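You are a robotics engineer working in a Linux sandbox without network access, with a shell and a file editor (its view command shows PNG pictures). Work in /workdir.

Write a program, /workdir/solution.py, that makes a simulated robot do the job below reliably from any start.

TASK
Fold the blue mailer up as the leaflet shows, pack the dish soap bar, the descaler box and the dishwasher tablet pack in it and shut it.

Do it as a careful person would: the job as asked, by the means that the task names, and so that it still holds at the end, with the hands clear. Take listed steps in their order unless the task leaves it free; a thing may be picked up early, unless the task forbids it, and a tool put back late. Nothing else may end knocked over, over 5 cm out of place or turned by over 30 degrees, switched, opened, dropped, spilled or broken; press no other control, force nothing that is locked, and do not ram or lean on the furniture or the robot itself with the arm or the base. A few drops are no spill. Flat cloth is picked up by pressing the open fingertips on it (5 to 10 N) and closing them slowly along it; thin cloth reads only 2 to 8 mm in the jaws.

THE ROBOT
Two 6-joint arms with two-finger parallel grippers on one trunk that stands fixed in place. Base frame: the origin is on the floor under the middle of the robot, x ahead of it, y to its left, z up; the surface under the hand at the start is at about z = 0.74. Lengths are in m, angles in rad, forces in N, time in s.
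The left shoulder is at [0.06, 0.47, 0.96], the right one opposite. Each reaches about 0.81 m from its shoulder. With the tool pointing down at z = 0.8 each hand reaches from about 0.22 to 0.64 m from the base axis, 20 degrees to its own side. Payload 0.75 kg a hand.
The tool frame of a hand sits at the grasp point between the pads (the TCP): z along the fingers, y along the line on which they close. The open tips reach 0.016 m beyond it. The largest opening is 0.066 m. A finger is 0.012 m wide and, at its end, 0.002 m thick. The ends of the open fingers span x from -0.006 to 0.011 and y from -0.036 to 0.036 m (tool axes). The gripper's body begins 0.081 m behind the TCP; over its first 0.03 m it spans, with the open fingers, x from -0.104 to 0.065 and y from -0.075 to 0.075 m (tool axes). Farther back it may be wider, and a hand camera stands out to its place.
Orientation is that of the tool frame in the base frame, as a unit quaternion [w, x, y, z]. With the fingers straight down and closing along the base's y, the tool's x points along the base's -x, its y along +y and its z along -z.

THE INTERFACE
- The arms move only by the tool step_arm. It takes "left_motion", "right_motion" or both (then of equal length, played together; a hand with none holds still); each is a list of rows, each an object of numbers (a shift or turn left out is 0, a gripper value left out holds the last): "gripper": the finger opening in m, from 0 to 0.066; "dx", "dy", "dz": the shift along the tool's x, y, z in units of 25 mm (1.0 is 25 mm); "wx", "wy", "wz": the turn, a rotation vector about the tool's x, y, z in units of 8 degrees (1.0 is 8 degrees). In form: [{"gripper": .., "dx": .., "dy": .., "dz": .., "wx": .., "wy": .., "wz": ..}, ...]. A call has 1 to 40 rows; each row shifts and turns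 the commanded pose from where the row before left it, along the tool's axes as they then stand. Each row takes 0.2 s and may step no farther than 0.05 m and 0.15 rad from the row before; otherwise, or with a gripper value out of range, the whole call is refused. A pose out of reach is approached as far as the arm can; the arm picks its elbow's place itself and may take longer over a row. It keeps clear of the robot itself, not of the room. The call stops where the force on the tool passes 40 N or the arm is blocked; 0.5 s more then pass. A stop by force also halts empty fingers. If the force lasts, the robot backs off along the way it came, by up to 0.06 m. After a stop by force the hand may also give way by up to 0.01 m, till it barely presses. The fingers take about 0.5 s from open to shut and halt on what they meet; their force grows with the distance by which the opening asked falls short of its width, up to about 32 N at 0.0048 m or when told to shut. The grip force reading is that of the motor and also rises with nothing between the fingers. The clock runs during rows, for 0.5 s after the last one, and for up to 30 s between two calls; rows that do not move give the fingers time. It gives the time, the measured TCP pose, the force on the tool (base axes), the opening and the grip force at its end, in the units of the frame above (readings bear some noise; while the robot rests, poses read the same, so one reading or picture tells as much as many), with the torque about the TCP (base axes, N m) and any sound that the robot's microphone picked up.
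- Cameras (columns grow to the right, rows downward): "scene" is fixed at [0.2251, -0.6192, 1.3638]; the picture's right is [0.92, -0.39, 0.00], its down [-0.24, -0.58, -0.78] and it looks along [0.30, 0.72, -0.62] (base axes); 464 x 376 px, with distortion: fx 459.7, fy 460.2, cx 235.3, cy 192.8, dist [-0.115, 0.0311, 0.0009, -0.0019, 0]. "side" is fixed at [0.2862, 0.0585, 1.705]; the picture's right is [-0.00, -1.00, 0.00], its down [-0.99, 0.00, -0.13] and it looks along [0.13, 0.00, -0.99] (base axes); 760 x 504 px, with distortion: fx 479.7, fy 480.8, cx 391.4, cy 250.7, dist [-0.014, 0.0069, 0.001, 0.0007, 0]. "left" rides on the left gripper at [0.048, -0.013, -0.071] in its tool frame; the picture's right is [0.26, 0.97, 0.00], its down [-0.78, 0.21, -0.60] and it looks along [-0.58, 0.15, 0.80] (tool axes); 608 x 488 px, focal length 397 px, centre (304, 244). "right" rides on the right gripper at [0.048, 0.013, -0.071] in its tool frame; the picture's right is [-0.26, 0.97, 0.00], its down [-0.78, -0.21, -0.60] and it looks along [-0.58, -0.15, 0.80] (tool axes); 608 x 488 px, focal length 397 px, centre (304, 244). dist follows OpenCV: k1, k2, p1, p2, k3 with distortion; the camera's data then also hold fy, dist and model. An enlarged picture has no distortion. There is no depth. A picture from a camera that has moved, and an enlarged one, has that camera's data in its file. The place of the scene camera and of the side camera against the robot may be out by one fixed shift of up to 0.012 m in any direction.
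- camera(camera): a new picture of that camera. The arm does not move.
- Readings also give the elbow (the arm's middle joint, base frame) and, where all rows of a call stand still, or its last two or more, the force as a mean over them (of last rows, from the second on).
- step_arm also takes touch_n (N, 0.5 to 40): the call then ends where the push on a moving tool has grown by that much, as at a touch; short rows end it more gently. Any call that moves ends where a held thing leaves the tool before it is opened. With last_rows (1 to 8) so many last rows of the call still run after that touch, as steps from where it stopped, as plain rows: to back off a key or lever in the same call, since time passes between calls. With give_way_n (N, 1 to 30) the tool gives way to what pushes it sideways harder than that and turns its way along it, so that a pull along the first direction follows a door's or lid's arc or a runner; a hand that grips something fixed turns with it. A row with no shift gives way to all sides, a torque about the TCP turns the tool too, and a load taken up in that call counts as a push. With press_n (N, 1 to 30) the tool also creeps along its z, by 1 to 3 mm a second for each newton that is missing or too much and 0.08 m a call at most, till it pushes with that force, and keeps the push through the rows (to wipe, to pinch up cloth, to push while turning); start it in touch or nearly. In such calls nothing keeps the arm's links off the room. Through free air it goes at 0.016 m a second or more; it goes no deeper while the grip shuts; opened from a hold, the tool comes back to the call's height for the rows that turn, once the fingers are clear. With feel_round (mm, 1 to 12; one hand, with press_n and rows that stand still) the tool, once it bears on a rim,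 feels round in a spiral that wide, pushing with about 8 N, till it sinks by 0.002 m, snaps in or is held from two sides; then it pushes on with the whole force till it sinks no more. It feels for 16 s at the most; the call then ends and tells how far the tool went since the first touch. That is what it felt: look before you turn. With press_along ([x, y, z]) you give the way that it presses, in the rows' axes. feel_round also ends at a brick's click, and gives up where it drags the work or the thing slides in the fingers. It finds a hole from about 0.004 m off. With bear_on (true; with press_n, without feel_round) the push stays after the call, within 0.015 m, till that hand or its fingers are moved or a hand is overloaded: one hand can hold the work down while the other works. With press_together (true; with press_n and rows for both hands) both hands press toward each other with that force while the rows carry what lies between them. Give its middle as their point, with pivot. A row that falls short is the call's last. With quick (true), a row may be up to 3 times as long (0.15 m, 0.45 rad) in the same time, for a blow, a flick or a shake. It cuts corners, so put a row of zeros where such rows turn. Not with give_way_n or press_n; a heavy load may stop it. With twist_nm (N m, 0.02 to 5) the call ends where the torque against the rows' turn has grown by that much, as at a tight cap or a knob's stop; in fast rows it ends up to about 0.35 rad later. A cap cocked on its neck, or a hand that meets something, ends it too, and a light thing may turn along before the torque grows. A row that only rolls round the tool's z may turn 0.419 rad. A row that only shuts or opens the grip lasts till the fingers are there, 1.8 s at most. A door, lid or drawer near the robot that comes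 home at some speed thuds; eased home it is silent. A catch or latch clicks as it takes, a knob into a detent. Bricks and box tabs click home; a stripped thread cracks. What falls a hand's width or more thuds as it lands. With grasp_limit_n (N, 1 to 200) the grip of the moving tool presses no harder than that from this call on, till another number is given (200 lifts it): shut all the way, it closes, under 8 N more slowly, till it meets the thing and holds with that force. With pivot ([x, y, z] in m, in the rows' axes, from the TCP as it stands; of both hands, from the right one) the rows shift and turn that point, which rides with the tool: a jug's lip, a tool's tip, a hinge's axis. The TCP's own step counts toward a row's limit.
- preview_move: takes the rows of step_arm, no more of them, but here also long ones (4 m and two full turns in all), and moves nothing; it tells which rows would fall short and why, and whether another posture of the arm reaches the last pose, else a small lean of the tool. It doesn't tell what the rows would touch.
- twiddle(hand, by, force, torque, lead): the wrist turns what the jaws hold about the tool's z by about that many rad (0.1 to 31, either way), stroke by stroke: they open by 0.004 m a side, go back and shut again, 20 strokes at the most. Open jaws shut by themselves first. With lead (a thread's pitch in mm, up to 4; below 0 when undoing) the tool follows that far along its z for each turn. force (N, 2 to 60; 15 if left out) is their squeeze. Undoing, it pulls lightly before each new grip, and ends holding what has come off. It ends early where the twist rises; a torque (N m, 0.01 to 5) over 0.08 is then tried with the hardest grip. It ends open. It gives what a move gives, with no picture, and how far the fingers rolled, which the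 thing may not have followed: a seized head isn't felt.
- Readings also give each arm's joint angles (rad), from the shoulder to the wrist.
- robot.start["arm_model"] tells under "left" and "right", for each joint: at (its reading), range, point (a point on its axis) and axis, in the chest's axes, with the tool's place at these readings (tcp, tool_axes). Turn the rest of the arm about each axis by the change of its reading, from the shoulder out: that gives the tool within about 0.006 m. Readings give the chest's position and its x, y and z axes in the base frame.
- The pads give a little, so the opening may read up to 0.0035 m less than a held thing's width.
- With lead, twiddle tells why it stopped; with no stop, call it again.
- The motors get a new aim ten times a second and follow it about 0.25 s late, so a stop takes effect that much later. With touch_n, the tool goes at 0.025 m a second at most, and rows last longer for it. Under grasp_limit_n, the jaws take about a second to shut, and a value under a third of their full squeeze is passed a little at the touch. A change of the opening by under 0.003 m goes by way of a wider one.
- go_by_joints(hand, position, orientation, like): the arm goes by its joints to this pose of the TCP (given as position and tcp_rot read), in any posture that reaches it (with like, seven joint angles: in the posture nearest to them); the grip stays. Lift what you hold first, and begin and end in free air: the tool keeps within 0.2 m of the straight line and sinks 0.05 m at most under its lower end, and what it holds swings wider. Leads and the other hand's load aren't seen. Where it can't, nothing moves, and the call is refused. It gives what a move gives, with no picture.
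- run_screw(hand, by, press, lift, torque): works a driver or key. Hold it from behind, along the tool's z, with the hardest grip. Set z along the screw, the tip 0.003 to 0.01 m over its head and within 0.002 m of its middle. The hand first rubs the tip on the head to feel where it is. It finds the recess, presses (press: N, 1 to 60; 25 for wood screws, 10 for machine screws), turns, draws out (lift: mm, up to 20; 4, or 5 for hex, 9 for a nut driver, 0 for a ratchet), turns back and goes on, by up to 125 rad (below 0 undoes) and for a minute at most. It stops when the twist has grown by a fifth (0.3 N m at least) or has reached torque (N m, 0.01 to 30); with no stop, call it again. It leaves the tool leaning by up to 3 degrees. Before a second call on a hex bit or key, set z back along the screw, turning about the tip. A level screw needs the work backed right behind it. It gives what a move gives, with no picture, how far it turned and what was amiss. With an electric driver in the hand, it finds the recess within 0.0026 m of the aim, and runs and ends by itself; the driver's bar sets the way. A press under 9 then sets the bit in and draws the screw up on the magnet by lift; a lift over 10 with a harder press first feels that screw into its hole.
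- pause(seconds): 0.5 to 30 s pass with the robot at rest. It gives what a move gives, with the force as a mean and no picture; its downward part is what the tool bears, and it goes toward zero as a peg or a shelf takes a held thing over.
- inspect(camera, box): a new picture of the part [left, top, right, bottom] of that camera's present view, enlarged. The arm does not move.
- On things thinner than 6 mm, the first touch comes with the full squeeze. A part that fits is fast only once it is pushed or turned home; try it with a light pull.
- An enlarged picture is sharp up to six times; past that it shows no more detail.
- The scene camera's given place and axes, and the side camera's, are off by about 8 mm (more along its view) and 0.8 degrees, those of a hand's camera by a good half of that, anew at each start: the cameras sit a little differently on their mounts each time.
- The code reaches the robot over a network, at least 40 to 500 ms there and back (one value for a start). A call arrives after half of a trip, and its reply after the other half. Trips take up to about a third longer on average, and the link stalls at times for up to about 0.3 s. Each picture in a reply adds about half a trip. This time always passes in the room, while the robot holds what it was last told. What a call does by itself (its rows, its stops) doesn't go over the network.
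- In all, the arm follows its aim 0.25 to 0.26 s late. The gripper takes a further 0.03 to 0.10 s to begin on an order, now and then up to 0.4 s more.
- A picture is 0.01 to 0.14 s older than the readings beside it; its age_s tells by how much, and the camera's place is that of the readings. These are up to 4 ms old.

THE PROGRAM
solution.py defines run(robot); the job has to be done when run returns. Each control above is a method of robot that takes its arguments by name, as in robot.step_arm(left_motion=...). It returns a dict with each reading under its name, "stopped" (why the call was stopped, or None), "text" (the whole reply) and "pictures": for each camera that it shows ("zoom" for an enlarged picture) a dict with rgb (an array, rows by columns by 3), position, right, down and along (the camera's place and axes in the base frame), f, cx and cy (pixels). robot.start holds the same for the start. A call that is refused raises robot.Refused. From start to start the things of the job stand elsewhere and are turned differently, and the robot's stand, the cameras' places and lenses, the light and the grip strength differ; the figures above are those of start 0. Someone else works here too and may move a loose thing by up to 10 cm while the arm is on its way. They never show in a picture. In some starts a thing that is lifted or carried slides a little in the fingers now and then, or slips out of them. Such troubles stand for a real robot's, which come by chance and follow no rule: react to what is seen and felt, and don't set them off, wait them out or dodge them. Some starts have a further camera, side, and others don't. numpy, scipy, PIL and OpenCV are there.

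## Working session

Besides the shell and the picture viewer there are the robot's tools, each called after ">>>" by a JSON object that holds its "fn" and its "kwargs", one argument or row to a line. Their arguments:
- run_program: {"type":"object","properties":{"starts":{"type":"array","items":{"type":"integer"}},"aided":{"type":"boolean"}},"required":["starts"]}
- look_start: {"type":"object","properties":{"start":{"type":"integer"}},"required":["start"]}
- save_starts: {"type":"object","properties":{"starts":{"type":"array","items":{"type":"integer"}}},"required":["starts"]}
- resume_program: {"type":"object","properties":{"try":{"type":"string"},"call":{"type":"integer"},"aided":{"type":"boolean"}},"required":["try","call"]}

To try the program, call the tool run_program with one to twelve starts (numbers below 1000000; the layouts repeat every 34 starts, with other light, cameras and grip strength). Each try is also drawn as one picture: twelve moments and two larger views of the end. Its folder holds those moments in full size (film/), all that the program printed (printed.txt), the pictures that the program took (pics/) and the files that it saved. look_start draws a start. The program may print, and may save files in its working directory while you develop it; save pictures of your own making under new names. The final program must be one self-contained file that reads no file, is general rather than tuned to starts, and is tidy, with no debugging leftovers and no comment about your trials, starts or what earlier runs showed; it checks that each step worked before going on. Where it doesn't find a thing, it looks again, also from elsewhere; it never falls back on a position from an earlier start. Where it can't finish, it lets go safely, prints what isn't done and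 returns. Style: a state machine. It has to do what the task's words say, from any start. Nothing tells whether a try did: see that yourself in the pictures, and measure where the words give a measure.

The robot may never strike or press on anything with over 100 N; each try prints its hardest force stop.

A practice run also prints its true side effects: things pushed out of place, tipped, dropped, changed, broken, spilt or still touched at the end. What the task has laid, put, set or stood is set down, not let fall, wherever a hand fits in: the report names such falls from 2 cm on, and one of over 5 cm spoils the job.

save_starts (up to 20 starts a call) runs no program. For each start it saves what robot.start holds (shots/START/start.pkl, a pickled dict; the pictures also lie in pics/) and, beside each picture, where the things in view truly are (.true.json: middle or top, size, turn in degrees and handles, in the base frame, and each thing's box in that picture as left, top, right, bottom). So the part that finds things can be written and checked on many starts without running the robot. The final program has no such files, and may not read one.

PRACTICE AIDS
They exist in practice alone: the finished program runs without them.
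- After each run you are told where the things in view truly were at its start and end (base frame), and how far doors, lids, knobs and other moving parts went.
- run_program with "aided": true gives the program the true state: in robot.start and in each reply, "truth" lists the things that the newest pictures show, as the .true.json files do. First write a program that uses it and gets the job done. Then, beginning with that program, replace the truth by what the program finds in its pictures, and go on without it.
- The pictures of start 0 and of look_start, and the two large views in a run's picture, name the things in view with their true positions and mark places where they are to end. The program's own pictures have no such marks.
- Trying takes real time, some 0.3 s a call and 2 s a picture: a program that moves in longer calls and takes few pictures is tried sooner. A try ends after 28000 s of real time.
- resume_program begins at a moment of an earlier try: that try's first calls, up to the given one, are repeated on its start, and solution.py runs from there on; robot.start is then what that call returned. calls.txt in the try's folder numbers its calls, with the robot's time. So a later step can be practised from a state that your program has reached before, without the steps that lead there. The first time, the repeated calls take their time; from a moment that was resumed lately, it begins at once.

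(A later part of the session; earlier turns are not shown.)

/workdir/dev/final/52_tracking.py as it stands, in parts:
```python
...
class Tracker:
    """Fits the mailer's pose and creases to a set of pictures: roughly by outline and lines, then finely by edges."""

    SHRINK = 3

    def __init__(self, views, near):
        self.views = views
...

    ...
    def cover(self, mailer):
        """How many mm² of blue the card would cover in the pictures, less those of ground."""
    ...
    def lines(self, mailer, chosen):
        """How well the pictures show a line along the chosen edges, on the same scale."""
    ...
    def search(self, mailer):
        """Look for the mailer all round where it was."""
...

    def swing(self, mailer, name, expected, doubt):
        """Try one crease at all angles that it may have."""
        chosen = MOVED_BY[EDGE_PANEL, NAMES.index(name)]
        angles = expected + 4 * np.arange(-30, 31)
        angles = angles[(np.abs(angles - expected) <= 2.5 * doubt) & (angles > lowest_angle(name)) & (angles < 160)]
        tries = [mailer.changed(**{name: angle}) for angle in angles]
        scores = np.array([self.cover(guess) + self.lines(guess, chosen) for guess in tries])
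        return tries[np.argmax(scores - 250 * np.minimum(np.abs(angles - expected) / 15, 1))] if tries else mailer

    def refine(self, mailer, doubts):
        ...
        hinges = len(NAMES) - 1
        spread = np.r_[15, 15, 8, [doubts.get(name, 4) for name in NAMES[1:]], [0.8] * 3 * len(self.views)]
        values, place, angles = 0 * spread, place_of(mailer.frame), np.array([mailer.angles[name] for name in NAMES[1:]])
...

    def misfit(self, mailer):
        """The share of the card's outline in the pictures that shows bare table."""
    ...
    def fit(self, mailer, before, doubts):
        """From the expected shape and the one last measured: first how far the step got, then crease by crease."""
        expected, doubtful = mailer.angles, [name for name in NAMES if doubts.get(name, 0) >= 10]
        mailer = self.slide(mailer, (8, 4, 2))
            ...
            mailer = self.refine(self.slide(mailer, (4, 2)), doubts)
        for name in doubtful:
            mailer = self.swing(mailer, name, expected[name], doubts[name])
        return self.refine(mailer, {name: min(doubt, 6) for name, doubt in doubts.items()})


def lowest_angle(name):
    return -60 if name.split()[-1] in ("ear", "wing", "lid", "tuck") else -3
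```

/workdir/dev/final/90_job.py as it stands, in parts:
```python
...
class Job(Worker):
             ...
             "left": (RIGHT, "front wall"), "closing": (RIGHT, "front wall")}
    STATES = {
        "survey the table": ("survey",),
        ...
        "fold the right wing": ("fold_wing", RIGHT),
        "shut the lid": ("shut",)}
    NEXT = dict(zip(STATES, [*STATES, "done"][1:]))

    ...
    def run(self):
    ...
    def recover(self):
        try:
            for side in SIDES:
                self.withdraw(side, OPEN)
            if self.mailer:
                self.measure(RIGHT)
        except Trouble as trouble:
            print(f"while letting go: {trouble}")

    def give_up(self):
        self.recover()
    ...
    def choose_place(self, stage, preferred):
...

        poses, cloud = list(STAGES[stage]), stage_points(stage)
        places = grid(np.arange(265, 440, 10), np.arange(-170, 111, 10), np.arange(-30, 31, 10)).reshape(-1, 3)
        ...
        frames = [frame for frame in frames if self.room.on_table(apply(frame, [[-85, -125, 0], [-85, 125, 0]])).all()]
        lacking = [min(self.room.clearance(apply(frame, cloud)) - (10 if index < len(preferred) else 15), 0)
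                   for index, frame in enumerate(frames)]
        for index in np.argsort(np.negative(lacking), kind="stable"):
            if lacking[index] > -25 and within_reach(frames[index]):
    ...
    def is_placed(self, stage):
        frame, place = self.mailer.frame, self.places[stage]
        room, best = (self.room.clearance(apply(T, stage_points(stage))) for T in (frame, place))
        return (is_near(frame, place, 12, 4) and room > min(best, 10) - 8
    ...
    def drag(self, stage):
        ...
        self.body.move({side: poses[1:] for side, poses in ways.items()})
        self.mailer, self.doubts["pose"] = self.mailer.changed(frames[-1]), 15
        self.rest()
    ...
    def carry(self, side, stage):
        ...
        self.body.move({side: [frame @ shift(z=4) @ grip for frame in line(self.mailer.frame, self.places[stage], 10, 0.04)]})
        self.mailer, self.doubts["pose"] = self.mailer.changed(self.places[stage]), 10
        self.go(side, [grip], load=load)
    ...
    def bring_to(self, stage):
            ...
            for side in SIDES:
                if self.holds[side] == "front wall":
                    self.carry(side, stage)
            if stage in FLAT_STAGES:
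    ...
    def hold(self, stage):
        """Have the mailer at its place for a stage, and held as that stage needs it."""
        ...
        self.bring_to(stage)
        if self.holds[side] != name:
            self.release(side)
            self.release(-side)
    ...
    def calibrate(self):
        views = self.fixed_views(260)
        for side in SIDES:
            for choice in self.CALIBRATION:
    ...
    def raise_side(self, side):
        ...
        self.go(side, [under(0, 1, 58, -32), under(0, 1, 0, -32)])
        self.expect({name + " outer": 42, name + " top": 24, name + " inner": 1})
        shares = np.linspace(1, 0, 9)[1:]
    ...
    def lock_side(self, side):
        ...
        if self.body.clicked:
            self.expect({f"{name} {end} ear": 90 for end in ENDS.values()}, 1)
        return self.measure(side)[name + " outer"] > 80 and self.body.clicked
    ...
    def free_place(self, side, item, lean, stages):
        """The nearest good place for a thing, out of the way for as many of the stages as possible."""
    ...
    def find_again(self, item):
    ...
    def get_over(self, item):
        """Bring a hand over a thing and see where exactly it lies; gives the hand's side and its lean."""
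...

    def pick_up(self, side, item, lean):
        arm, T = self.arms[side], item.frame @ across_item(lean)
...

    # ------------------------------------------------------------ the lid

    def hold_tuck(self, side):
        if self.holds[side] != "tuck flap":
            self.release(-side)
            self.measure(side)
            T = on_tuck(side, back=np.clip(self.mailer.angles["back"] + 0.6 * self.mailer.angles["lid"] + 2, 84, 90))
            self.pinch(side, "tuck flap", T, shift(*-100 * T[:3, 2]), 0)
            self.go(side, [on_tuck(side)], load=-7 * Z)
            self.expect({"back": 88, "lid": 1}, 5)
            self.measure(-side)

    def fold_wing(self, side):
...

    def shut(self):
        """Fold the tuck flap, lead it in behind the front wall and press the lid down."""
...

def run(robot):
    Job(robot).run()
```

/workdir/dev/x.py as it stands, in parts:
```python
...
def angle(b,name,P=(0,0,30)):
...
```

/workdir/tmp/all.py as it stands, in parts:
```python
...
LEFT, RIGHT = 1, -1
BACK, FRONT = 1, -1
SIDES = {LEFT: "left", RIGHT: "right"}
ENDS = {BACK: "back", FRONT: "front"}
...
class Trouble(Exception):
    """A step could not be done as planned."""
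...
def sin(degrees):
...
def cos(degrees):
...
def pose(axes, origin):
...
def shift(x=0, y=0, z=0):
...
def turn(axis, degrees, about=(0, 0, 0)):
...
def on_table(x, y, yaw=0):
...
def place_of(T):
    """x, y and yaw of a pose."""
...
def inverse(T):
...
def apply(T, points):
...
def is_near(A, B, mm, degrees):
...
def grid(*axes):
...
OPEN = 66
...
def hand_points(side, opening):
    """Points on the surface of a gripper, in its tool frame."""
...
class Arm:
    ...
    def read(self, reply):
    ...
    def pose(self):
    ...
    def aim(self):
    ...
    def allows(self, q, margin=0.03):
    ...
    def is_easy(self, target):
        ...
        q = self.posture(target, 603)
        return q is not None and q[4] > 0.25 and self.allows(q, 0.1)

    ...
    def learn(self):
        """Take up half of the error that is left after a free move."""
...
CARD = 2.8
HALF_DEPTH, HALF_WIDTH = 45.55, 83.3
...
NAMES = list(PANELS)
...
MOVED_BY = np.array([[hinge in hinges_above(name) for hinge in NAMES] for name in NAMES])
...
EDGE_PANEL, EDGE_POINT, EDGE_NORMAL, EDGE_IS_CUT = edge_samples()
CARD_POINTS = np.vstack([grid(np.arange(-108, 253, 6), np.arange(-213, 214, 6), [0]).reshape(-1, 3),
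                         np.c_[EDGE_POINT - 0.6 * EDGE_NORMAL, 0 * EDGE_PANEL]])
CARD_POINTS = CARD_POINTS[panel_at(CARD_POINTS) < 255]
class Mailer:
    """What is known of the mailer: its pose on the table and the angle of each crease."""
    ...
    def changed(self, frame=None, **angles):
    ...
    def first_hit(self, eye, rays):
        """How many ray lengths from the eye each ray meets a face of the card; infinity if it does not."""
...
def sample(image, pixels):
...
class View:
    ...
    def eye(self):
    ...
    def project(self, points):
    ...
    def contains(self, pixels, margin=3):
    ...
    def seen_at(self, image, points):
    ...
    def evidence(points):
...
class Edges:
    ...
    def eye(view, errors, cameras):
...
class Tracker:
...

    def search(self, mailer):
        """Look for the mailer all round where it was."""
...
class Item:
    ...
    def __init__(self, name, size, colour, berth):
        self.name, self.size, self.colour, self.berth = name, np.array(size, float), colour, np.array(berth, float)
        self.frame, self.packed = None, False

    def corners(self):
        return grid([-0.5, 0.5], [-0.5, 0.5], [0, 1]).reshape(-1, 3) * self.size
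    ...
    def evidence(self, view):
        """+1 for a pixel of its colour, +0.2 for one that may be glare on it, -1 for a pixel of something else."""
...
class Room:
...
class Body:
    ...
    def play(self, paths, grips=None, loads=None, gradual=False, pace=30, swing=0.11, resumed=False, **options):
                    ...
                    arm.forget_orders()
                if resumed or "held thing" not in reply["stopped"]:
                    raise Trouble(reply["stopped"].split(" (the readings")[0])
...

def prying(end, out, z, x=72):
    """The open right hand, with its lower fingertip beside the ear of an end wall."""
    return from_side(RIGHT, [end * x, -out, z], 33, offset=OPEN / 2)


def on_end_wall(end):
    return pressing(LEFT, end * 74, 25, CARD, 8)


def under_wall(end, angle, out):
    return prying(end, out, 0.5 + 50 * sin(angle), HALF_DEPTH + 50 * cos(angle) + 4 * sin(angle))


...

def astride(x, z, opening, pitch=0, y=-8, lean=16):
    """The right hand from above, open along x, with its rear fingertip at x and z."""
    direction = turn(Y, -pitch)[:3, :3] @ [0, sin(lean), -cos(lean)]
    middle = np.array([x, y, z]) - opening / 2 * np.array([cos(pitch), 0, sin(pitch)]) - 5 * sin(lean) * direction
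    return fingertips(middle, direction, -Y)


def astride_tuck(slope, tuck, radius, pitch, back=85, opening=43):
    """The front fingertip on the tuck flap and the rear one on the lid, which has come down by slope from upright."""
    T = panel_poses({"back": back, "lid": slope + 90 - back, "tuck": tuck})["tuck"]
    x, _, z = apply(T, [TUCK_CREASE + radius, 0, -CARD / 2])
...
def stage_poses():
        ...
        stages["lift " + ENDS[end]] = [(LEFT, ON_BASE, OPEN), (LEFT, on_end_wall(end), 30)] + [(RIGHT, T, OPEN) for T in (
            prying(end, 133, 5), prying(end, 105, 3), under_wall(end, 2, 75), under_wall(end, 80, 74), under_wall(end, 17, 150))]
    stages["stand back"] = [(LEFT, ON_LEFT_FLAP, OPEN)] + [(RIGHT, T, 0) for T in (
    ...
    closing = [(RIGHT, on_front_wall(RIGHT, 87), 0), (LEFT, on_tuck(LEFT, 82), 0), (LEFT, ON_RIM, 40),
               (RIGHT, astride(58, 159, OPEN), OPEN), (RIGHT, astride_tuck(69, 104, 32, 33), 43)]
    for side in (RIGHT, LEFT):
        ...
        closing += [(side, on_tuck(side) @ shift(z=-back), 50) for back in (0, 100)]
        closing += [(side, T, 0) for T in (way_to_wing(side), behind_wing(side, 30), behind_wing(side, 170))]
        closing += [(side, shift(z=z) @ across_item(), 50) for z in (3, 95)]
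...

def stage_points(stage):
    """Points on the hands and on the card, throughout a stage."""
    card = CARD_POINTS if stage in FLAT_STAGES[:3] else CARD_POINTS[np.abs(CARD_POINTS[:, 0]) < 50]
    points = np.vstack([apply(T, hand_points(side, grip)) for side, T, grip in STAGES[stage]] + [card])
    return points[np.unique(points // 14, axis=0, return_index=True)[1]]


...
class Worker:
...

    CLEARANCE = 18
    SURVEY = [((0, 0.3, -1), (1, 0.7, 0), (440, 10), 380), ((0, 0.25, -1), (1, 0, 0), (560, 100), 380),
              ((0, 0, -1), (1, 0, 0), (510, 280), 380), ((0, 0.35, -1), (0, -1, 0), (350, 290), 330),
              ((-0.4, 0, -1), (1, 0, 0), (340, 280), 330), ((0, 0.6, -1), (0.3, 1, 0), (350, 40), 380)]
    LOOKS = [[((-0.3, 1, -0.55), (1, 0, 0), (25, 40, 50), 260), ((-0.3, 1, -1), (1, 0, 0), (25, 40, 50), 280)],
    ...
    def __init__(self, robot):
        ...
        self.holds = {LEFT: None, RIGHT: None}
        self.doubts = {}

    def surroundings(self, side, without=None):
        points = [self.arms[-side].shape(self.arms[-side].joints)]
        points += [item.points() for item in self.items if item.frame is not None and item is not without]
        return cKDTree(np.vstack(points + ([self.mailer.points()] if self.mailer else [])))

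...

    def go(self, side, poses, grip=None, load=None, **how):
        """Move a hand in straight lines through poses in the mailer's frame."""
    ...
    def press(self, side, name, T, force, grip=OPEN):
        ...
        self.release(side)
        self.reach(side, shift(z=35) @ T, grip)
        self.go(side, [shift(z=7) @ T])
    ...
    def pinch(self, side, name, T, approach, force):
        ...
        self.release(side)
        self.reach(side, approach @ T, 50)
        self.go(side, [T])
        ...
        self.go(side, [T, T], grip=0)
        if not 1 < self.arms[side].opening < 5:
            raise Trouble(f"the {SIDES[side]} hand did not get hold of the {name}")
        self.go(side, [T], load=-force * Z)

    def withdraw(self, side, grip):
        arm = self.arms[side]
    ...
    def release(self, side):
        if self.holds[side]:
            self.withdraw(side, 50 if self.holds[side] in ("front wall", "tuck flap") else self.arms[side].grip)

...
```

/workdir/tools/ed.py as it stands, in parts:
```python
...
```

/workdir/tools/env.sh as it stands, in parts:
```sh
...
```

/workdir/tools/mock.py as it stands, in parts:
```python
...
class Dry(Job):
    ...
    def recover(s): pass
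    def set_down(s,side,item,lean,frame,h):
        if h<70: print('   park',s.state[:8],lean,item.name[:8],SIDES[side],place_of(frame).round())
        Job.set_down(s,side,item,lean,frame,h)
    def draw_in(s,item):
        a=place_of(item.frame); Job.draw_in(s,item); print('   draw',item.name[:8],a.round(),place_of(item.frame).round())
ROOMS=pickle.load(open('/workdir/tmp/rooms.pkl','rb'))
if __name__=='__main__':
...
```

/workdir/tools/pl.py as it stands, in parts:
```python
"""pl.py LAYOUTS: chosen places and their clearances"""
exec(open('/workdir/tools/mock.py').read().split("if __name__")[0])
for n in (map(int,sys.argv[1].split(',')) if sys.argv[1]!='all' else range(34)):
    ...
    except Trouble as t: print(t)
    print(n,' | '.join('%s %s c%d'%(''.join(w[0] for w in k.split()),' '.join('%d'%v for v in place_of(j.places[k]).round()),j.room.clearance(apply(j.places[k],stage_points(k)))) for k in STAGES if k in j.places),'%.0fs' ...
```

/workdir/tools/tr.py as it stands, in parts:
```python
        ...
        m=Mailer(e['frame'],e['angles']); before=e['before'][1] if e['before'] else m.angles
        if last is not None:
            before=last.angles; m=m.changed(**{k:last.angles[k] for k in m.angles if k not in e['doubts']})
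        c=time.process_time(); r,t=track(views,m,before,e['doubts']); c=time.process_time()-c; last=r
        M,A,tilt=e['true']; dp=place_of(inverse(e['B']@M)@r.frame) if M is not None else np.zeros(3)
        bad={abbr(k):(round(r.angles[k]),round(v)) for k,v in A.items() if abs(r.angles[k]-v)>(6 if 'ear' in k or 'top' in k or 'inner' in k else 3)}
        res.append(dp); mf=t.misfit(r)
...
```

```bash
cd /workdir; . tools/env.sh
python3 - <<'E'
exec(open('/workdir/tools/ed.py').read())
# arm margins
sub('20','''        return q is not None and q[4] > 0.25 and self.allows(q, 0.1)''','''        return q is not None and q[4] > 0.25 and self.allows(q, np.array([0.1, 0.1, 0.1, 0.3, 0.1, 0.1]))''')
# poses
sub('75','''def prying(end, out, z, x=72):
    """The open right hand, with its lower fingertip beside the ear of an end wall."""
    return from_side(RIGHT, [end * x, -out, z], 33, offset=OPEN / 2)


def on_end_wall(end):
    return pressing(LEFT, end * 74, 25, CARD, 8)


def under_wall(end, angle, out):
    return prying(end, out, 0.5 + 50 * sin(angle), HALF_DEPTH + 50 * cos(angle) + 4 * sin(angle))
''','''def prying(end, out, z, x=72, veer=0):
    """The open right hand, with its lower fingertip beside the ear of an end wall."""
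    return from_side(RIGHT, [end * x, -out, z], 33, veer=veer, offset=OPEN / 2)


def on_end_wall(end):
    heading, lean = (-60, 18) if end == FRONT else (0, 8)
    return on_table(end * 74, 25, heading) @ pressing(LEFT, 0, 0, CARD, lean)


def under_wall(end, angle, out):
    veer = np.interp(angle, [30, 60], [-12, 0]) if end == FRONT else 0
    return prying(end, out, 0.5 + 50 * sin(angle), HALF_DEPTH + 50 * cos(angle) + 4 * sin(angle), veer)
''')
sub('75','''def astride(x, z, opening, pitch=0, y=-8, lean=16):
    """The right hand from above, open along x, with its rear fingertip at x and z."""
    direction = turn(Y, -pitch)[:3, :3] @ [0, sin(lean), -cos(lean)]
    middle = np.array([x, y, z]) - opening / 2 * np.array([cos(pitch), 0, sin(pitch)]) - 5 * sin(lean) * direction
    return fingertips(middle, direction, -Y)


def astride_tuck(slope, tuck, radius, pitch, back=85, opening=43):
    """The front fingertip on the tuck flap and the rear one on the lid, which has come down by slope from upright."""
    T =''','''def astride(x, z, opening, pitch, lean=16):
    """The right hand from above, open along x, with its rear fingertip at x and z."""
    direction = turn(Y, -pitch)[:3, :3] @ [0, sin(lean), -cos(lean)]
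    middle = np.array([x, -8, z]) - opening / 2 * np.array([cos(pitch), 0, sin(pitch)]) - 5 * sin(lean) * direction
    return fingertips(middle, direction, -Y)


def astride_tuck(slope, tuck, opening=43, back=85):
    """The front fingertip on the tuck flap and the rear one over the lid, which has come down by slope from upright."""
    radius, pitch = (np.interp(slope, [0, 14, 30, 45, 57, 69], values)
                     for values in ([42, 42, 41, 39, 36, 32], [0, 12, 22, 28, 31, 33]))
    T =''')
sub('75','''(RIGHT, astride(58, 159, OPEN), OPEN), (RIGHT, astride_tuck(69, 104, 32, 33), 43)]''','''(RIGHT, shift(z=30) @ astride_tuck(0, 40, 54), 54), (RIGHT, astride_tuck(69, 104), 43)]''')
sub('75','''(way_to_wing(side), behind_wing(side, 30), behind_wing(side, 170))]''','''(way_to_wing(side), *[behind_wing(side, a) for a in (30, 120, 170)])]''')
sub('75','''under_wall(end, 2, 75), under_wall(end, 80, 74), under_wall(end, 17, 150))]''','''*[under_wall(end, a, 74) for a in (2, 50, 80)],
            under_wall(end, 17, 150))]''')
sub('75','''def stage_points(stage):
    """Points on the hands and on the card, throughout a stage."""
    card = CARD_POINTS if stage in FLAT_STAGES[:3] else CARD_POINTS[np.abs(CARD_POINTS[:, 0]) < 50]
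    points = np.vstack([apply(T, hand_points(side, grip)) for side, T, grip in STAGES[stage]] + [card])
    return points[np.unique(points // 14, axis=0, return_index=True)[1]]
''','''def thinned(points):
    return points[np.unique(points // 14, axis=0, return_index=True)[1]]


def hands_in(stage):
    return thinned(np.vstack([apply(T, hand_points(side, grip)) for side, T, grip in STAGES[stage]]))


def card_in(stage):
    back = {"lift front": 0, "lift back": 0, "stand back": 20}.get(stage, 85)
    return thinned(Mailer(np.eye(4), {"back": back}).points())
''')
sub('90','''        poses, cloud = list(STAGES[stage]), stage_points(stage)''','''        poses, hands, card = list(STAGES[stage]), hands_in(stage), card_in(stage)''')
sub('90','''        lacking = [min(self.room.clearance(apply(frame, cloud)) - (10 if index < len(preferred) else 15), 0)
                   for index, frame in enumerate(frames)]''','''        spare = [min(self.room.clearance(apply(frame, hands)) - 17, self.room.clearance(apply(frame, card)) - 7) for frame in frames]
        lacking = np.minimum(spare + 4 * (np.arange(len(frames)) < len(preferred)), 0)''')
sub('90','''np.argsort(np.negative(lacking), kind="stable")''','''np.argsort(-lacking, kind="stable")''')
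sub('90','''self.room.clearance(apply(T, stage_points(stage)))''','''self.room.clearance(apply(T, hands_in(stage)))''')
sub('90','''        self.mailer, self.doubts["pose"] = self.mailer.changed(frames[-1]), 15''','''        self.mailer = self.mailer.changed(frames[-1])''')
sub('90','''        self.mailer, self.doubts["pose"] = self.mailer.changed(self.places[stage]), 10''','''        self.mailer = self.mailer.changed(self.places[stage])''')
s=open('/workdir/dev/final/90_job.py').read(); a=s.index('    def shut(self):'); b=s.index('def run(robot):')
s=s[:a]+'''    def fold_tuck(self):
        start = self.hold_tuck(LEFT)
        self.expect({"tuck": 53}, 30)
        self.go(LEFT, [on_tuck(LEFT, a) for a in np.linspace(start, 84, 11)[1:]])
        self.body.pause(3)
        self.go(LEFT, [on_tuck(LEFT, a) for a in np.linspace(75, 52, 4)], load=0 * Z)
        self.go(LEFT, [on_tuck(LEFT, 52)] * 2, grip=24)
        self.holds[LEFT] = None
        self.go(LEFT, [on_tuck(LEFT, 52) @ shift(z=-100)])
        return self.measure(RIGHT)["tuck"] > 40

    def lead_tuck_in(self, slope, tuck, back):
        """Press the tuck flap square to the lid, and lower the lid till the flap is behind the front wall."""
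        self.reach(RIGHT, shift(z=30) @ astride_tuck(slope, tuck - 12, 54, back), 54)
        self.go(RIGHT, [astride_tuck(slope, tuck - 12, 54, back)])
        self.body.settle(RIGHT)
        self.expect({"lid": 40, "tuck": 65}, 40)
        self.go(RIGHT, [astride_tuck(slope + 3 * s, tuck + (108 - tuck) * s, 54, back + (85 - back) * s)
                        for s in np.linspace(0, 1, 8)], pace=5, load=-3 * Z)
        way = [astride_tuck(s, np.interp(s, [57, 69], [107, 104])) for s in np.linspace(slope + 14, 69, 5)]
        self.go(RIGHT, way[:1], grip=43, gradual=True, pace=4)
        for index, T in enumerate(way[1:], 1):
            self.go(RIGHT, [T], pace=5)
            if index > 2 and self.arms[RIGHT].pose[2, 3] > self.arms[RIGHT].aim[2, 3] + 2.5:
                self.go(RIGHT, way[index - 1:0:-1], pace=8)
                self.withdraw(RIGHT, OPEN)
                return False
        self.go(RIGHT, [on_lid(75, 85, 47, 10, 56)], grip=47)
        self.go(RIGHT, [on_lid(75, 85, radius=56)], grip=OPEN, gradual=True, pace=3)
        return True

    def shut(self):
        self.press(LEFT, "rim", ON_RIM, 14, 40)
        angles = self.measure(RIGHT)
        slope = angles["back"] + angles["lid"] - 90
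        if slope > 62:
            self.reach(RIGHT, shift(z=25) @ on_lid(min(angles["lid"], 79), 86), OPEN)
        elif not self.lead_tuck_in(slope, angles["tuck"], angles["back"]):
            return False
        self.expect({"lid": 91, "tuck": 88}, 50)
        self.expect({"back": 90}, 4)
        self.go(RIGHT, [on_lid(*angles) for angles in ((79, 86), (83, 87), (87, 88), (89, 89), (90, 90))], load=-12 * Z)
        self.body.pause(3)
        self.go(RIGHT, [shift(z=2) @ on_lid(90, 90)], load=0 * Z)
        self.go(RIGHT, [shift(z=25) @ on_lid(90, 90)], pace=5)
        self.rest()
        angles = self.measure(RIGHT)
        self.rest()
        return angles["back"] + angles["lid"] > 174


'''+s[b:]
open('/workdir/dev/final/90_job.py','w').write(s)
sub('90','''        if self.holds[side] != "tuck flap":
            self.release(-side)
            self.measure(side)
            T = on_tuck(side, back=np.clip(self.mailer.angles["back"] + 0.6 * self.mailer.angles["lid"] + 2, 84, 90))
            self.pinch(side, "tuck flap", T, shift(*-100 * T[:3, 2]), 0)
            self.go(side, [on_tuck(side)], load=-7 * Z)
            self.expect({"back": 88, "lid": 1}, 5)
            self.measure(-side)
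''','''        """Pinch the tuck flap, with the box at its place and the lid upright; gives the flap's angle."""
        if not self.is_holding(side, "tuck flap"):
            self.release(-side)
            self.measure(side)
            if not self.is_placed("closing"):
                self.hold("closing")
                self.release(RIGHT)
            angles = self.mailer.angles
            T = on_tuck(side, angles["tuck"], max(angles["back"] + 0.6 * angles["lid"] + 2, 84))
            self.pinch(side, "tuck flap", T, shift(*-100 * T[:3, 2]), 0)
            self.go(side, [on_tuck(side, angles["tuck"])], load=-7 * Z)
            self.expect({"back": 88, "lid": 1}, 5)
            self.measure(-side)
        return self.mailer.angles["tuck"]
''')
sub('90','''        "shut the lid": ("shut",)}''','''        "fold the tuck flap": ("fold_tuck",),
        "shut the lid": ("shut",)}''')
sub('90','''        if self.holds[side] != name:
            self.release(side)''','''        if not self.is_holding(side, name):
            self.release(side)''')
sub('90','''                if self.holds[side] == "front wall":
                    self.carry''','''                if self.is_holding(side, "front wall"):
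                    self.carry''')
# worker
sub('80','''    def go(self, side, poses,''','''    def approach(self, side, T, grip):
        """Reach toward the mailer; if the other hand does not hold it, see that it is still there."""
        frame = self.mailer.frame
        self.reach(side, T, grip)
        if not self.holds[-side]:
            self.measure()
            if not is_near(frame, self.mailer.frame, 10, 5):
                raise Trouble("the mailer has been moved")

    def go(self, side, poses,''')
sub('80','''        self.reach(side, shift(z=35) @ T, grip)''','''        self.approach(side, shift(z=35) @ T, grip)''')
sub('80','''        self.reach(side, approach @ T, 50)''','''        self.approach(side, approach @ T, 50)''')
sub('80','''        if not 1 < self.arms[side].opening < 5:
            raise''','''        if not self.is_holding(side, name):
            raise''')
sub('80','''    def withdraw(self, side, grip):''','''    def is_holding(self, side, name):
        return self.holds[side] == name and (name not in self.PINCHED or 1 < self.arms[side].opening < 5)

    def withdraw(self, side, grip):''')
sub('80','''50 if self.holds[side] in ("front wall", "tuck flap") else''','''50 if self.holds[side] in self.PINCHED else''')
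sub('80','''    CLEARANCE = 18
''','''    CLEARANCE = 18
    PINCHED = ("front wall", "tuck flap")
    FIXED = 0.3
''')
sub('80','''        self.doubts = {}

    def surr''','''        self.measured, self.doubts = dict.fromkeys(NAMES[1:], 0.0), dict.fromkeys(NAMES[1:], self.FIXED)

    def surr''')
sub('80','''        self.doubts = {}
        return self.mailer.angles

    def track(self, views):
        return self.mailer
''','''        self.measured, self.doubts = self.mailer.angles, {name: min(doubt, 4) for name, doubt in self.doubts.items()}
        return self.measured

    def track(self, views):
        tracker = Tracker(views, self.mailer.frame[:3, 3])
        mailer = tracker.fit(self.mailer, self.measured, self.doubts)
        if tracker.misfit(mailer) > 0.1:
            tracker = Tracker(views + self.fixed_views(330), self.mailer.frame[:3, 3])
            mailer = max(mailer, tracker.fit(tracker.search(self.mailer), self.measured, self.doubts), key=tracker.cover)
        if tracker.misfit(mailer) > 0.25:
            raise Trouble("the mailer does not look as it should")
        return mailer
''')
sub('90','''        self.expect({name + " outer": 42, name + " top": 24, name + " inner": 1})''','''        self.expect({name + " outer": 42, name + " top": 25})''')
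sub('90','''            self.expect({f"{name} {end} ear": 90 for end in ENDS.values()}, 1)''','''            self.expect({f"{name} {part}": angle for part, angle in self.LOCKED.items()}, self.FIXED)''')
sub('90','''    STATES = {''','''    LOCKED = {"outer": 89.6, "top": 81, "inner": 98.3, "front ear": 89, "back ear": 89}
    STATES = {''')
# tracker
sub('52','''    def swing(self, mailer, name, expected, doubt):
        """Try one crease at all angles that it may have."""
        chosen = MOVED_BY[EDGE_PANEL, NAMES.index(name)]
        angles = expected + 4 * np.arange(-30, 31)
        angles = angles[(np.abs(angles - expected) <= 2.5 * doubt) & (angles > lowest_angle(name)) & (angles < 160)]
        tries = [mailer.changed(**{name: angle}) for angle in angles]
        scores = np.array([self.cover(guess) + self.lines(guess, chosen) for guess in tries])
        return tries[np.argmax(scores - 250 * np.minimum(np.abs(angles - expected) / 15, 1))] if tries else mailer
''','''    def swing(self, mailer, names, expected, doubts, step):
        """Try some creases at all angles that they may have."""
        def angles(name):
            lowest, highest = self.RANGES.get(name.split()[-1], (-3, 160))
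            near = expected[name] + step * np.arange(-(2.5 * doubts[name] // step), 2.5 * doubts[name] // step + 1)
            return np.unique(np.clip(near, lowest, highest))

        def score(guess):
            surprise = sum(min(abs(guess.angles[name] - expected[name]) / 15, 1) for name in names)
            return self.cover(guess) + self.lines(guess, chosen) - 250 * surprise

        chosen = MOVED_BY[EDGE_PANEL][:, [NAMES.index(name) for name in names]].any(1)
        return max((mailer.changed(**dict(zip(names, values))) for values in itertools.product(*map(angles, names))), key=score)
''')
sub('52','''    SHRINK = 3
''','''    SHRINK = 3
    RANGES = {"ear": (-60, 120), "wing": (-40, 120), "lid": (-20, 95), "tuck": (-40, 112)}
''')
sub('52','''        for name in doubtful:
            mailer = self.swing(mailer, name, expected[name], doubts[name])
''','''        if "lid" in doubtful and "tuck" in doubtful:
            mailer = self.swing(mailer, ["lid", "tuck"], expected, doubts, 12)
        for name in doubtful:
            mailer = self.swing(mailer, [name], expected, doubts, 4)
''')
sub('52','''

def lowest_angle(name):
    return -60 if name.split()[-1] in ("ear", "wing", "lid", "tuck") else -3
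''','\n')
sub('52','doubts.get(name, 4) for','doubts[name] for')
sub('52','[name for name in NAMES if doubts.get(name, 0) >= 10]','[name for name in NAMES[1:] if doubts[name] >= 10]')
E
tail -c 300 dev/final/52_tracking.py | cat -A | tail -4
sed -i 's/stage_points(k)/hands_in(k)/' tools/pl.py; python3 tools/pl.py 1,3,7,8,10,12,14,22,23,28,32 | head -c 2500
```

```text
        return self.refine(mailer, {name: min(doubt, 6) for name, doubt in doubts.items()})$
$
$
$
1 lf 315 -30 20 c17 | lb 305 40 0 c52 | sb 335 10 0 c24 | sf 405 0 10 c30 | r 375 10 0 c22 | l 405 0 10 c19 | c 365 10 0 c47 5s
3 lf 365 10 0 c33 | lb 365 10 0 c112 | sb 365 -130 0 c39 | sf 365 -130 0 c27 | r 425 -40 -10 c23 | l 365 -130 0 c12 | c 335 -70 0 c12 6s
7 lf 365 -30 0 c33 | lb 365 10 0 c112 | sb 365 -30 0 c23 | sf 365 -30 0 c23 | r 415 -30 -10 c23 | l 415 -100 10 c18 | c 335 -80 -10 c15 6s
8 lf 365 10 0 c33 | lb 365 10 0 c15 | sb 365 -70 -20 c9 | sf 365 -70 -20 c27 | r 365 20 0 c12 | l 375 -80 0 c18 | c 365 -50 0 c17 4s
10 lf 315 10 20 c17 | lb 305 10 0 c52 | sb 345 -50 -20 c19 | sf 345 -50 -20 c27 | r 365 10 0 c12 | l 375 -10 0 c22 | c 375 -10 0 c42 6s
12 lf 365 10 0 c33 | lb 365 10 0 c73 | sb 335 10 0 c17 | sf 375 -80 0 c27 | r 375 10 0 c22 | l 375 -80 0 c17 | c 365 -50 0 c18 5s
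14 lf 365 -10 0 c33 | lb 365 -10 0 c112 | sb 365 -10 0 c22 | sf 365 -10 0 c22 | r 395 20 0 c22 | l 415 -110 10 c9 | c 385 10 0 c17 6s
22 lf 355 10 0 c23 | lb 355 10 0 c101 | sb 355 10 0 c19 | sf 355 10 0 c27 | r 375 10 0 c22 | l 375 -10 0 c22 | c 375 -10 0 c44 6s
23 lf 325 -80 10 c19 | lb 305 0 0 c52 | sb 365 -120 0 c69 | sf 365 -120 0 c27 | r 375 10 0 c22 | l 365 -120 0 c12 | c 365 10 0 c37 5s
28 lf 365 10 0 c33 | lb 365 10 0 c112 | sb 375 -90 0 c58 | sf 375 -90 0 c27 | r 415 -30 -10 c19 | l 375 -90 0 c17 | c 335 -70 0 c15 4s
32 lf 355 10 0 c23 | lb 355 10 0 c64 | sb 365 0 -10 c22 | sf 365 0 -10 c27 | r 375 10 0 c22 | l 375 -20 0 c19 | c 375 -20 0 c34 6s
```

```bash
cd /workdir; . tools/env.sh; python3 - <<'E'
s=open('/workdir/tools/tr.py').read()
s=s.replace('''        if last is not None:
            before=last.angles; m=m.changed(**{k:last.angles[k] for k in m.angles if k not in e['doubts']})
''','''        ed={k:v for k,v in e['doubts'].items() if k!='pose'}
        if len(ed)==len(NAMES)-1: ed={k:v for k,v in ed.items() if not e['before'] or e['angles'][k]!=e['before'][1][k] or v>4}
        else:
            for sd in SIDES.values():
                if ed.get(sd+' inner')==30: del ed[sd+' inner']
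                if ed.get(sd+' back ear')==1: L={f'{sd} {p}':a for p,a in Job.LOCKED.items()}; m=m.changed(**L); ed|=dict.fromkeys(L,0.3)
        if last is None: D=dict.fromkeys(NAMES[1:],0.3 if not rng else 4)
        else: before=last.angles; m=m.changed(**{k:last.angles[k] for k in m.angles if k not in ed})
        D={k:min(v,4) for k,v in D.items()}|ed
''').replace("track(views,m,before,e['doubts'])","track(views,m,before,D)").replace("mf>0.02","mf>0.06").replace("(6 if 'ear' in k or 'top' in k or 'inner' in k else 3)","(9 if 'ear' in k or 'top' in k or 'inner' in k else 4)")
open('/workdir/tools/tr.py','w').write(s)
E
(python3 tools/tr.py 71 0,22,12 | cut -c1-130 | head -c 3500) & (python3 tools/tr.py 71 6,21,1,10 > tmp/b.txt; ) ; wait; cut -c1-130 tmp/b.txt | head -c 3000
```

```text
0 32 rms [0.4 0.5 0.4] mean [-0.   0.2 -0.3]
22 325 stand the fron stand_front_ 3 [-0.3  3.5  0. ] n443 mf0.011 0.4s 
22 633 shut the lid shut:1875 5 [ 1.   0.6 -0.4] n458 mf0.057 0.2s tu81/53
22 39 rms [0.4 0.8 0.3] mean [ 0.1  0.6 -0.1]
12 318 stand the fron stand_front_ 3 [-0.6  1.  -0.6] n385 mf0.004 0.4s fr131/126
12 594 fold the left  hold_tuck:18 5 [ 0.8 -0.2  0. ] n608 mf0.118 0.2s 
12 37 rms [0.6 0.9 0.5] mean [ 0.3 -0.6 -0.4]
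6 353 stand the fron stand_front_ 3 [ 1.   1.7 -0.2] n461 mf0.001 0.3s fr125/129 rfe15/5
6 671 shut the lid shut:1875 5 [ 1.5 -0.6  0.2] n575 mf0.073 0.2s tu76/50
6 735 shut the lid hold_tuck:18 5 [0.6 0.1 0.6] n685 mf0.072 0.2s 
6 761 shut the lid recover:1348 5 [0.5 0.7 0.5] n609 mf0.037 0.2s lw104/99
6 41 rms [0.8 0.7 0.3] mean [0.6 0.4 0.1]
21 260 stand the fron stand_front_ 3 [1.  1.3 0.2] n395 mf0.023 0.4s fr119/125 rfe-4/7
21 522 fold the left  hold_tuck:18 4 [ 0.7 -0.8  0.1] n489 mf0.063 0.2s 
21 533 fold the left  fold_wing:18 4 [ 1.1 -0.8  0.2] n435 mf0.089 0.4s 
21 542 fold the right hold_tuck:18 5 [ 1.2 -0.3  0.2] n603 mf0.086 0.2s 
21 565 fold the right fold_wing:18 4 [ 0.5  0.6 -0.6] n429 mf0.060 0.4s 
21 572 shut the lid shut:1868 4 [1.6 0.6 0.1] n400 mf0.083 0.4s 
21 583 shut the lid shut:1875 5 [ 1.1 -1.6  0.1] n424 mf0.104 0.2s tu79/46
21 613 shut the lid shut:1889 5 [ 1.3  0.5 -0. ] n401 mf0.060 1.8s 
21 621 shut the lid hold_tuck:18 5 [ 0.8 -1.  -0. ] n494 mf0.066 0.1s 
21 642 shut the lid hold_tuck:18 5 [ 1.2 -0.9 -0. ] n599 mf0.070 0.2s 
21 38 rms [0.8 0.7 0.3] mean [ 0.7 -0.1 -0.2]
1 4 rms [0.6 0.3 0.3] mean [-0.6 -0.2 -0.1]
10 6 rms [0.3 0.1 0.5] mean [0.  0.  0.3]
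```

```bash
cd /workdir; . tools/env.sh; sed -i 's/mf>0.06/mf>0.13/' tools/tr.py; python3 - <<'E'
exec(open('/workdir/tools/ed.py').read())
sub('80','tracker.misfit(mailer) > 0.1:','tracker.misfit(mailer) > 0.13:'); sub('80','tracker.misfit(mailer) > 0.25:','tracker.misfit(mailer) > 0.3:')
p='/workdir/dev/final/52_tracking.py'; s=open(p).read().rstrip('\n')+'\n\n\n'; open(p,'w').write(s)
E
(python3 tools/tr.py 71 0,22,12 noside | grep -v "tu[78]" | cut -c1-130 | head -c 2500) & (python3 tools/tr.py 71 6,21 noside > tmp/b.txt; ) ; wait; grep -v "tu[78]" tmp/b.txt | cut -c1-130 | head -c 2500
```

```text
0 617 shut the lid shut:1889 4 [-0.1  1.4 -0.2] n316 mf0.027 1.5s li85/92
0 32 rms [0.5 0.7 0.4] mean [-0.1  0.3 -0.3]
22 325 stand the fron stand_front_ 2 [-0.2  4.3  0. ] n282 mf0.014 0.2s fr133/127
22 39 rms [0.4 1.1 0.3] mean [ 0.   0.7 -0. ]
12 318 stand the fron stand_front_ 2 [-0.7  0.7 -0.8] n209 mf0.005 0.2s fr133/126
12 594 fold the left  hold_tuck:18 4 [ 0.8 -0.3 -0. ] n418 mf0.136 0.1s 
12 37 rms [0.6 0.9 0.5] mean [ 0.1 -0.5 -0.4]
6 353 stand the fron stand_front_ 2 [ 1.   1.8 -0.1] n276 mf0.001 0.2s fr124/129 rfe15/5
6 41 rms [0.7 0.8 0.3] mean [0.4 0.6 0.1]
21 260 stand the fron stand_front_ 2 [0.9 1.1 0.2] n217 mf0.031 0.3s fr120/125
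21 38 rms [0.8 0.9 0.3] mean [ 0.7 -0.2 -0.1]
```

```bash
cd /workdir; . tools/env.sh; python3 - <<'E' | head -c 2500
exec(open('/workdir/tools/fl.py').read())
fs=[]
for st in (0,6,12,21,22):
    d=rundir(71,st)[0]; L=load_log(d); its=things_to_pack(); k=0; m=None
    for e in L:
        if e['kind']=='track': m=Mailer(*e['result'])
        if e['kind']=='view' and e['where'].count('/')==1 and 'pack' in e['where'].split('/')[-1] and e['source'] in('left','right') and k<3:
            nxt=[t for t in L if t['kind']=='track' and e['call'] in t['calls']]
            if nxt: continue
            v=view_of(d,e); it=its[k]; k+=1; it.frame=m.frame@shift(*it.berth); l,w,h=it.size
            top=apply(it.frame,grid(np.arange(4-l/2,l/2-3,3),np.arange(4-w/2,w/2-3,3),[h]).reshape(-1,3)); clear=m.first_hit(v.eye,top-v.eye)>1
            ev=v.seen_at(it.evidence(v),top[clear]); tr=[t for t in e['truth'] if t['name']==it.name]
            M=[t for t in e['truth'] if t['name']=='blue mailer']
            p=place_of(inverse(on_table(M[0]['centre'][0]*1000,M[0]['centre'][1]*1000,M[0]['yaw']+90))@on_table(tr[0]['centre'][0]*1000,tr[0]['centre'][1]*1000,tr[0]['yaw'])) if tr and M else None
            print(st,it.name[:8],'clear %.2f mean %.2f own %.2f'%(clear.mean(),ev.mean(),(ev>0.9).mean()),p, tr and tr[0]['tilt']); fs.append(e['file'])
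mont(fs[:6],'/workdir/tmp/a.png',3,(400,320))
E
```

```text
0 descaler clear 1.00 mean 0.67 own 0.65 [   1.4   23.  -179. ] 0
0 dishwash clear 1.00 mean 0.52 own 0.51 [  3.7 -24.2 180. ] 0
0 dish soa clear 1.00 mean 0.75 own 0.79 [   6.1    1.7 -179. ] 0
6 descaler clear 1.00 mean 0.66 own 0.65 [ -1.  25. 180.] 0
6 dishwash clear 1.00 mean 0.70 own 0.71 [  0.6 -22.    1. ] 0
6 dish soa clear 1.00 mean 0.60 own 0.67 [  1.   2. 180.] 0
12 descaler clear 1.00 mean 0.64 own 0.59 [  -0.6   25.5 -179. ] 0
12 dishwash clear 1.00 mean 0.83 own 0.84 [  3.8 -25.3  -0. ] 0
12 dish soa clear 1.00 mean 0.64 own 0.71 [0.6 2.9 1. ] 0
21 descaler clear 1.00 mean 0.73 own 0.71 [ 3. 25.  0.] 0
21 dishwash clear 1.00 mean 0.77 own 0.76 [  3.3 -21.1 177. ] 0
21 dish soa clear 1.00 mean 0.75 own 0.85 [ 4.  -0.1 -0. ] 0
22 descaler clear 1.00 mean 0.71 own 0.68 [  1.2  23.  180. ] 0
22 dishwash clear 1.00 mean 0.77 own 0.76 [  2.9 -24.3  -1. ] 0
22 dish soa clear 1.00 mean 0.74 own 0.81 [   2.9   -1.3 -180. ] 0
```

View /workdir/tmp/a.png

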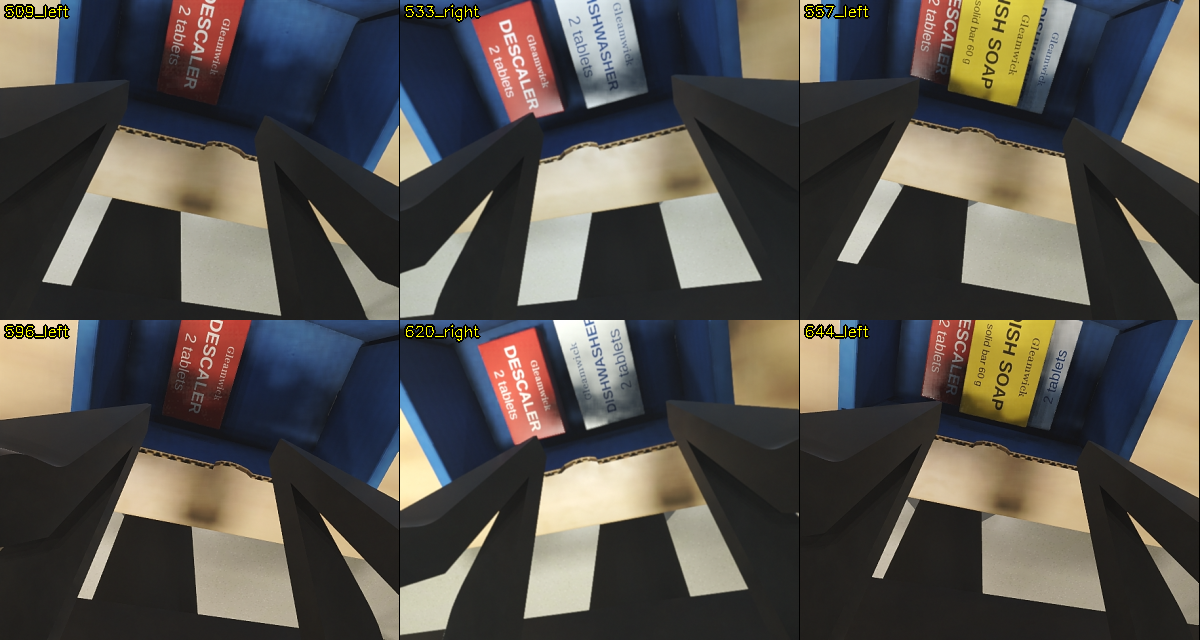

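```bash
cd /workdir; . tools/env.sh; python3 - <<'E'
exec(open('/workdir/tools/ed.py').read())
sub('55','''    def search(self,''','''    def shows_in(self, view):
        """Whether a picture shows the thing where it is thought to be."""
        top = self.points()
        pixels, _ = view.project(top[top[:, 2] > top[:, 2].max() - 1])
        return sample(self.evidence(view), pixels[view.contains(pixels)]).sum() > 0

    def search(self,''')
sub('70','''                if resumed or "held thing" not in reply["stopped"]:''','''                if resumed or "held thing" not in reply["stopped"] or any(len(arm.held) for arm in self.arms.values()):''')
s=open('/workdir/dev/final/90_job.py').read(); a=s.index('    def pick_up(self'); b=s.index('    # ------------------------------------------------------------ the lid')
s=s[:a]+'''    def has_item(self, side, item):
        return -4 < self.arms[side].opening - item.size[1] < 2.5

    def pick_up(self, side, item, lean):
        arm, T = self.arms[side], item.frame @ across_item(lean)
        self.body.move({side: [T @ shift(z=-28)]})
        self.body.settle(side)
        self.body.move({side: [T]}, 10)
        self.body.move({side: [T]}, grips={side: 0})
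        if not self.has_item(side, item):
            raise Trouble(f"the {arm.name} hand did not get hold of the {item.name}")
        arm.grip, arm.held, self.holds[side] = item.size[1], item.points(inverse(across_item(lean))), item
        item.origin, item.lean, item.frame = item.frame, lean, None
        item.in_hand = self.body.hand_view(side)
        self.body.move({side: [shift(z=35) @ T]})

    def bring_over(self, side, item, frame, offset):
        """Carry a thing to an offset from a place, and see that it still sits in the fingers as it did."""
        arm = self.arms[side]
        self.body.play({side: self.route(side, shift(*offset) @ frame @ across_item(item.lean), arm.grip)})
        arm.learn()
        if not self.has_item(side, item):
            raise Trouble(f"the {item.name} has slipped out of the fingers")
        self.body.hand_view(side)

    def set_down(self, side, item, frame, height):
        arm, T = self.arms[side], frame @ across_item(item.lean)
        self.body.move({side: [shift(z=height) @ T]})
        self.body.settle(side)
        self.body.move({side: [shift(z=3) @ T]}, 10)
        self.body.move({side: [arm.aim] * 2}, grips={side: item.size[1] + 7})
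        arm.held, self.holds[side], item.frame = arm.held[:0], None, frame
        self.body.move({side: [shift(z=height) @ T]})

    def put_back(self, side, item):
        """After trouble with a thing in the hand: set it down where it came from, or see where it fell."""
        arm = self.arms[side]
        if self.has_item(side, item):
            self.body.move({side: [shift(z=max(90 - arm.aim[2, 3], 0)) @ arm.aim]})
            self.body.play({side: self.route(side, shift(z=35) @ item.origin @ across_item(item.lean), arm.grip)})
            self.set_down(side, item, item.origin, 35)
        else:
            arm.held, self.holds[side], item.frame = arm.held[:0], None, item.origin
            self.withdraw(side, item.size[1] + 7)
            self.find_again(item)

    def put_aside(self, item, side, lean, stages):
        frame = self.free_place(side, item, lean, stages)
        if frame is not item.frame:
            self.pick_up(side, item, lean)
            self.bring_over(side, item, frame, 45 * Z)
            self.set_down(side, item, frame, 25)
        self.rest()

    def is_inside(self, item):
        return (np.abs(apply(inverse(self.mailer.frame) @ item.frame, item.corners())[:, :2]) < [HALF_DEPTH + 3, HALF_WIDTH]).all()

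    def pack(self, index):
        item = self.items[index]
        self.rest()
        self.measure(RIGHT if index == 1 else LEFT)
        if not self.is_inside(item):
            side, lean = self.get_over(item)
            if lean != PACKING_LEAN:
                self.put_aside(item, side, lean, ["closing"])
                side, lean = self.get_over(item)
            if lean != PACKING_LEAN:
                return False
            self.pick_up(side, item, lean)
            frame = self.mailer.frame
            self.bring_over(side, item, frame @ shift(*item.berth), 95 * Z - 25 * frame[:3, 0])
            above = self.arms[side].aim
            self.measure()
            if not is_near(frame, self.mailer.frame, 15, 8):
                raise Trouble("the mailer has been moved")
            self.set_down(side, item, self.mailer.frame @ shift(*item.berth), 70)
            self.body.move({side: [above]})
            if not item.shows_in(self.body.hand_view(side)):
                self.find_again(item)
        item.packed = self.is_inside(item)
        return item.packed

'''+s[b:]
open('/workdir/dev/final/90_job.py','w').write(s)
sub('55','''        self.frame, self.packed = None, False
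''','''        self.frame, self.packed = None, False
        self.origin = self.lean = self.in_hand = None
''')
sub('90','''        try:
            for side in SIDES:
                self.withdraw(side, OPEN)
            if self.mailer:
                self.measure(RIGHT)
        except Trouble as trouble:
            print(f"while letting go: {trouble}")
''','''        """Let go of everything, and see afresh how the mailer stands."""
        for side in sorted(SIDES, key=lambda side: self.holds[side] is not None):
            try:
                if self.holds[side] in self.items:
                    self.put_back(side, self.holds[side])
                else:
                    self.withdraw(side, OPEN)
            except Trouble as trouble:
                print(f"while letting go: {trouble}")
        try:
            if self.mailer:
                self.doubts = {name: 10 if doubt == 4 else doubt for name, doubt in self.doubts.items()}
                self.measure(RIGHT)
        except Trouble as trouble:
            print(f"while looking at the mailer: {trouble}")
''')
sub('90','''        views = self.fixed_views(260)
        for side in SIDES:''','''        self.measure()
        views = self.fixed_views(260)
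        for side in SIDES:''')
s=open('/workdir/tools/mock.py').read()
s=s.replace('''    def set_down(s,side,item,lean,frame,h):
        if h<70: print('   park',s.state[:8],lean,item.name[:8],SIDES[side],place_of(frame).round())
        Job.set_down(s,side,item,lean,frame,h)''','''    def set_down(s,side,item,frame,h):
        if h<70: print('   park',s.state[:8],item.lean,item.name[:8],SIDES[side],place_of(frame).round())
        Job.set_down(s,side,item,frame,h)''').replace("ROOMS=pickle","Item.shows_in=lambda *a:True\nROOMS=pickle")
open('/workdir/tools/mock.py','w').write(s)
E
grep -n "self.rest()" dev/final/90_job.py | head -30 | tr '\n' ' '; (python3 tools/mock.py 0 1 12 | cut -c1-150 | head -c 2500) & (python3 tools/mock.py 10 3 23 > tmp/b.txt; ) ; wait; cut -c1-150 tmp/b.txt | head -c 2500
```

```text
187:        self.rest() 194:        self.rest() 459:        self.rest() 512:            self.rest() 574:        self.rest() 581:        self.rest() 678:        self.rest() 680:        self.rest() start 0 [348. -39.  19.] front 240 right -395 rack 350.0
   park lay the  15 descaler left [585. 270.  30.]
   park lay the  15 dishwash right [ 510. -285.    0.]
   park lay the  15 dish soa left [390. 285.  30.]
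    [375 -10   0] [375 -10   0] [365   0   0] [365   0   0] [365   0   0] [365   0   0] [375  10   0] cal 29 calls 383 pics 256 t 1118 cpu 22
start 1 [297.  82. -28.] front 190 right -285 rack 435.0
   park lay the  15 dishwash right [ 585. -165.  -30.]
    [405   0  10] [365  10   0] [335  10   0] [315 -30  20] [305  40   0] [405   0  10] [375  10   0] cal 32 calls 436 pics 291 t 1257 cpu 23
start 12 [270. -37.  -1.] front 190 right -440 rack 300.0
   park lay the  15 dishwash right [ 540. -285.    0.]
   park lay the  15 dish soa left [465. 225.  90.]
   park pack the -25 descaler left [240. 240.   0.]
    [375 -80   0] [365 -50   0] [335  10   0] [365  10   0] [365  10   0] [375 -80   0] [375  10   0] cal 26 calls 435 pics 282 t 1264 cpu 22
     pack the descaler box get_over plate 4
     pack the descaler box pick_up plate 2
start 10 [258.  16. -10.] front 175 right -350 rack 395.0
   park lay the  15 descaler left [480. 285.   0.]
   park lay the  15 dishwash right [ 495. -285.    0.]
    [375 -10   0] [375 -10   0] [345 -50 -20] [315  10  20] [305  10   0] [345 -50 -20] [365  10   0] cal 30 calls 413 pics 271 t 1205 cpu 25
start 3 [ 325. -175.   12.] front 195 right -495 rack 245.0
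   park lay the  15 descaler left [600. 150.   0.]
   park lay the  15 dishwash right [ 525. -360.    0.]
lay the blank straight: there is no free place for the dish soap bar
   GAVE UP at lay the blank straight
    [ 365 -130    0] [335 -70   0] [ 365 -130    0] [365  10   0] [365  10   0] [ 365 -130    0] [425 -40 -10] cal 0 calls 38 pics 18 t 115 cpu 23
start 23 [284. -29. -17.] front 195 right -340 rack 400.0
   park lay the  15 descaler left [405. 270.   0.]
   park lay the  15 dishwash right [ 465. -300.    0.]
    [ 365 -120    0] [365  10   0] [ 365 -120    0] [325 -80  10] [305   0   0] [ 365 -120    0] [375  10   0] cal 32 calls 422 pics 277 t 1231 cpu 20
```

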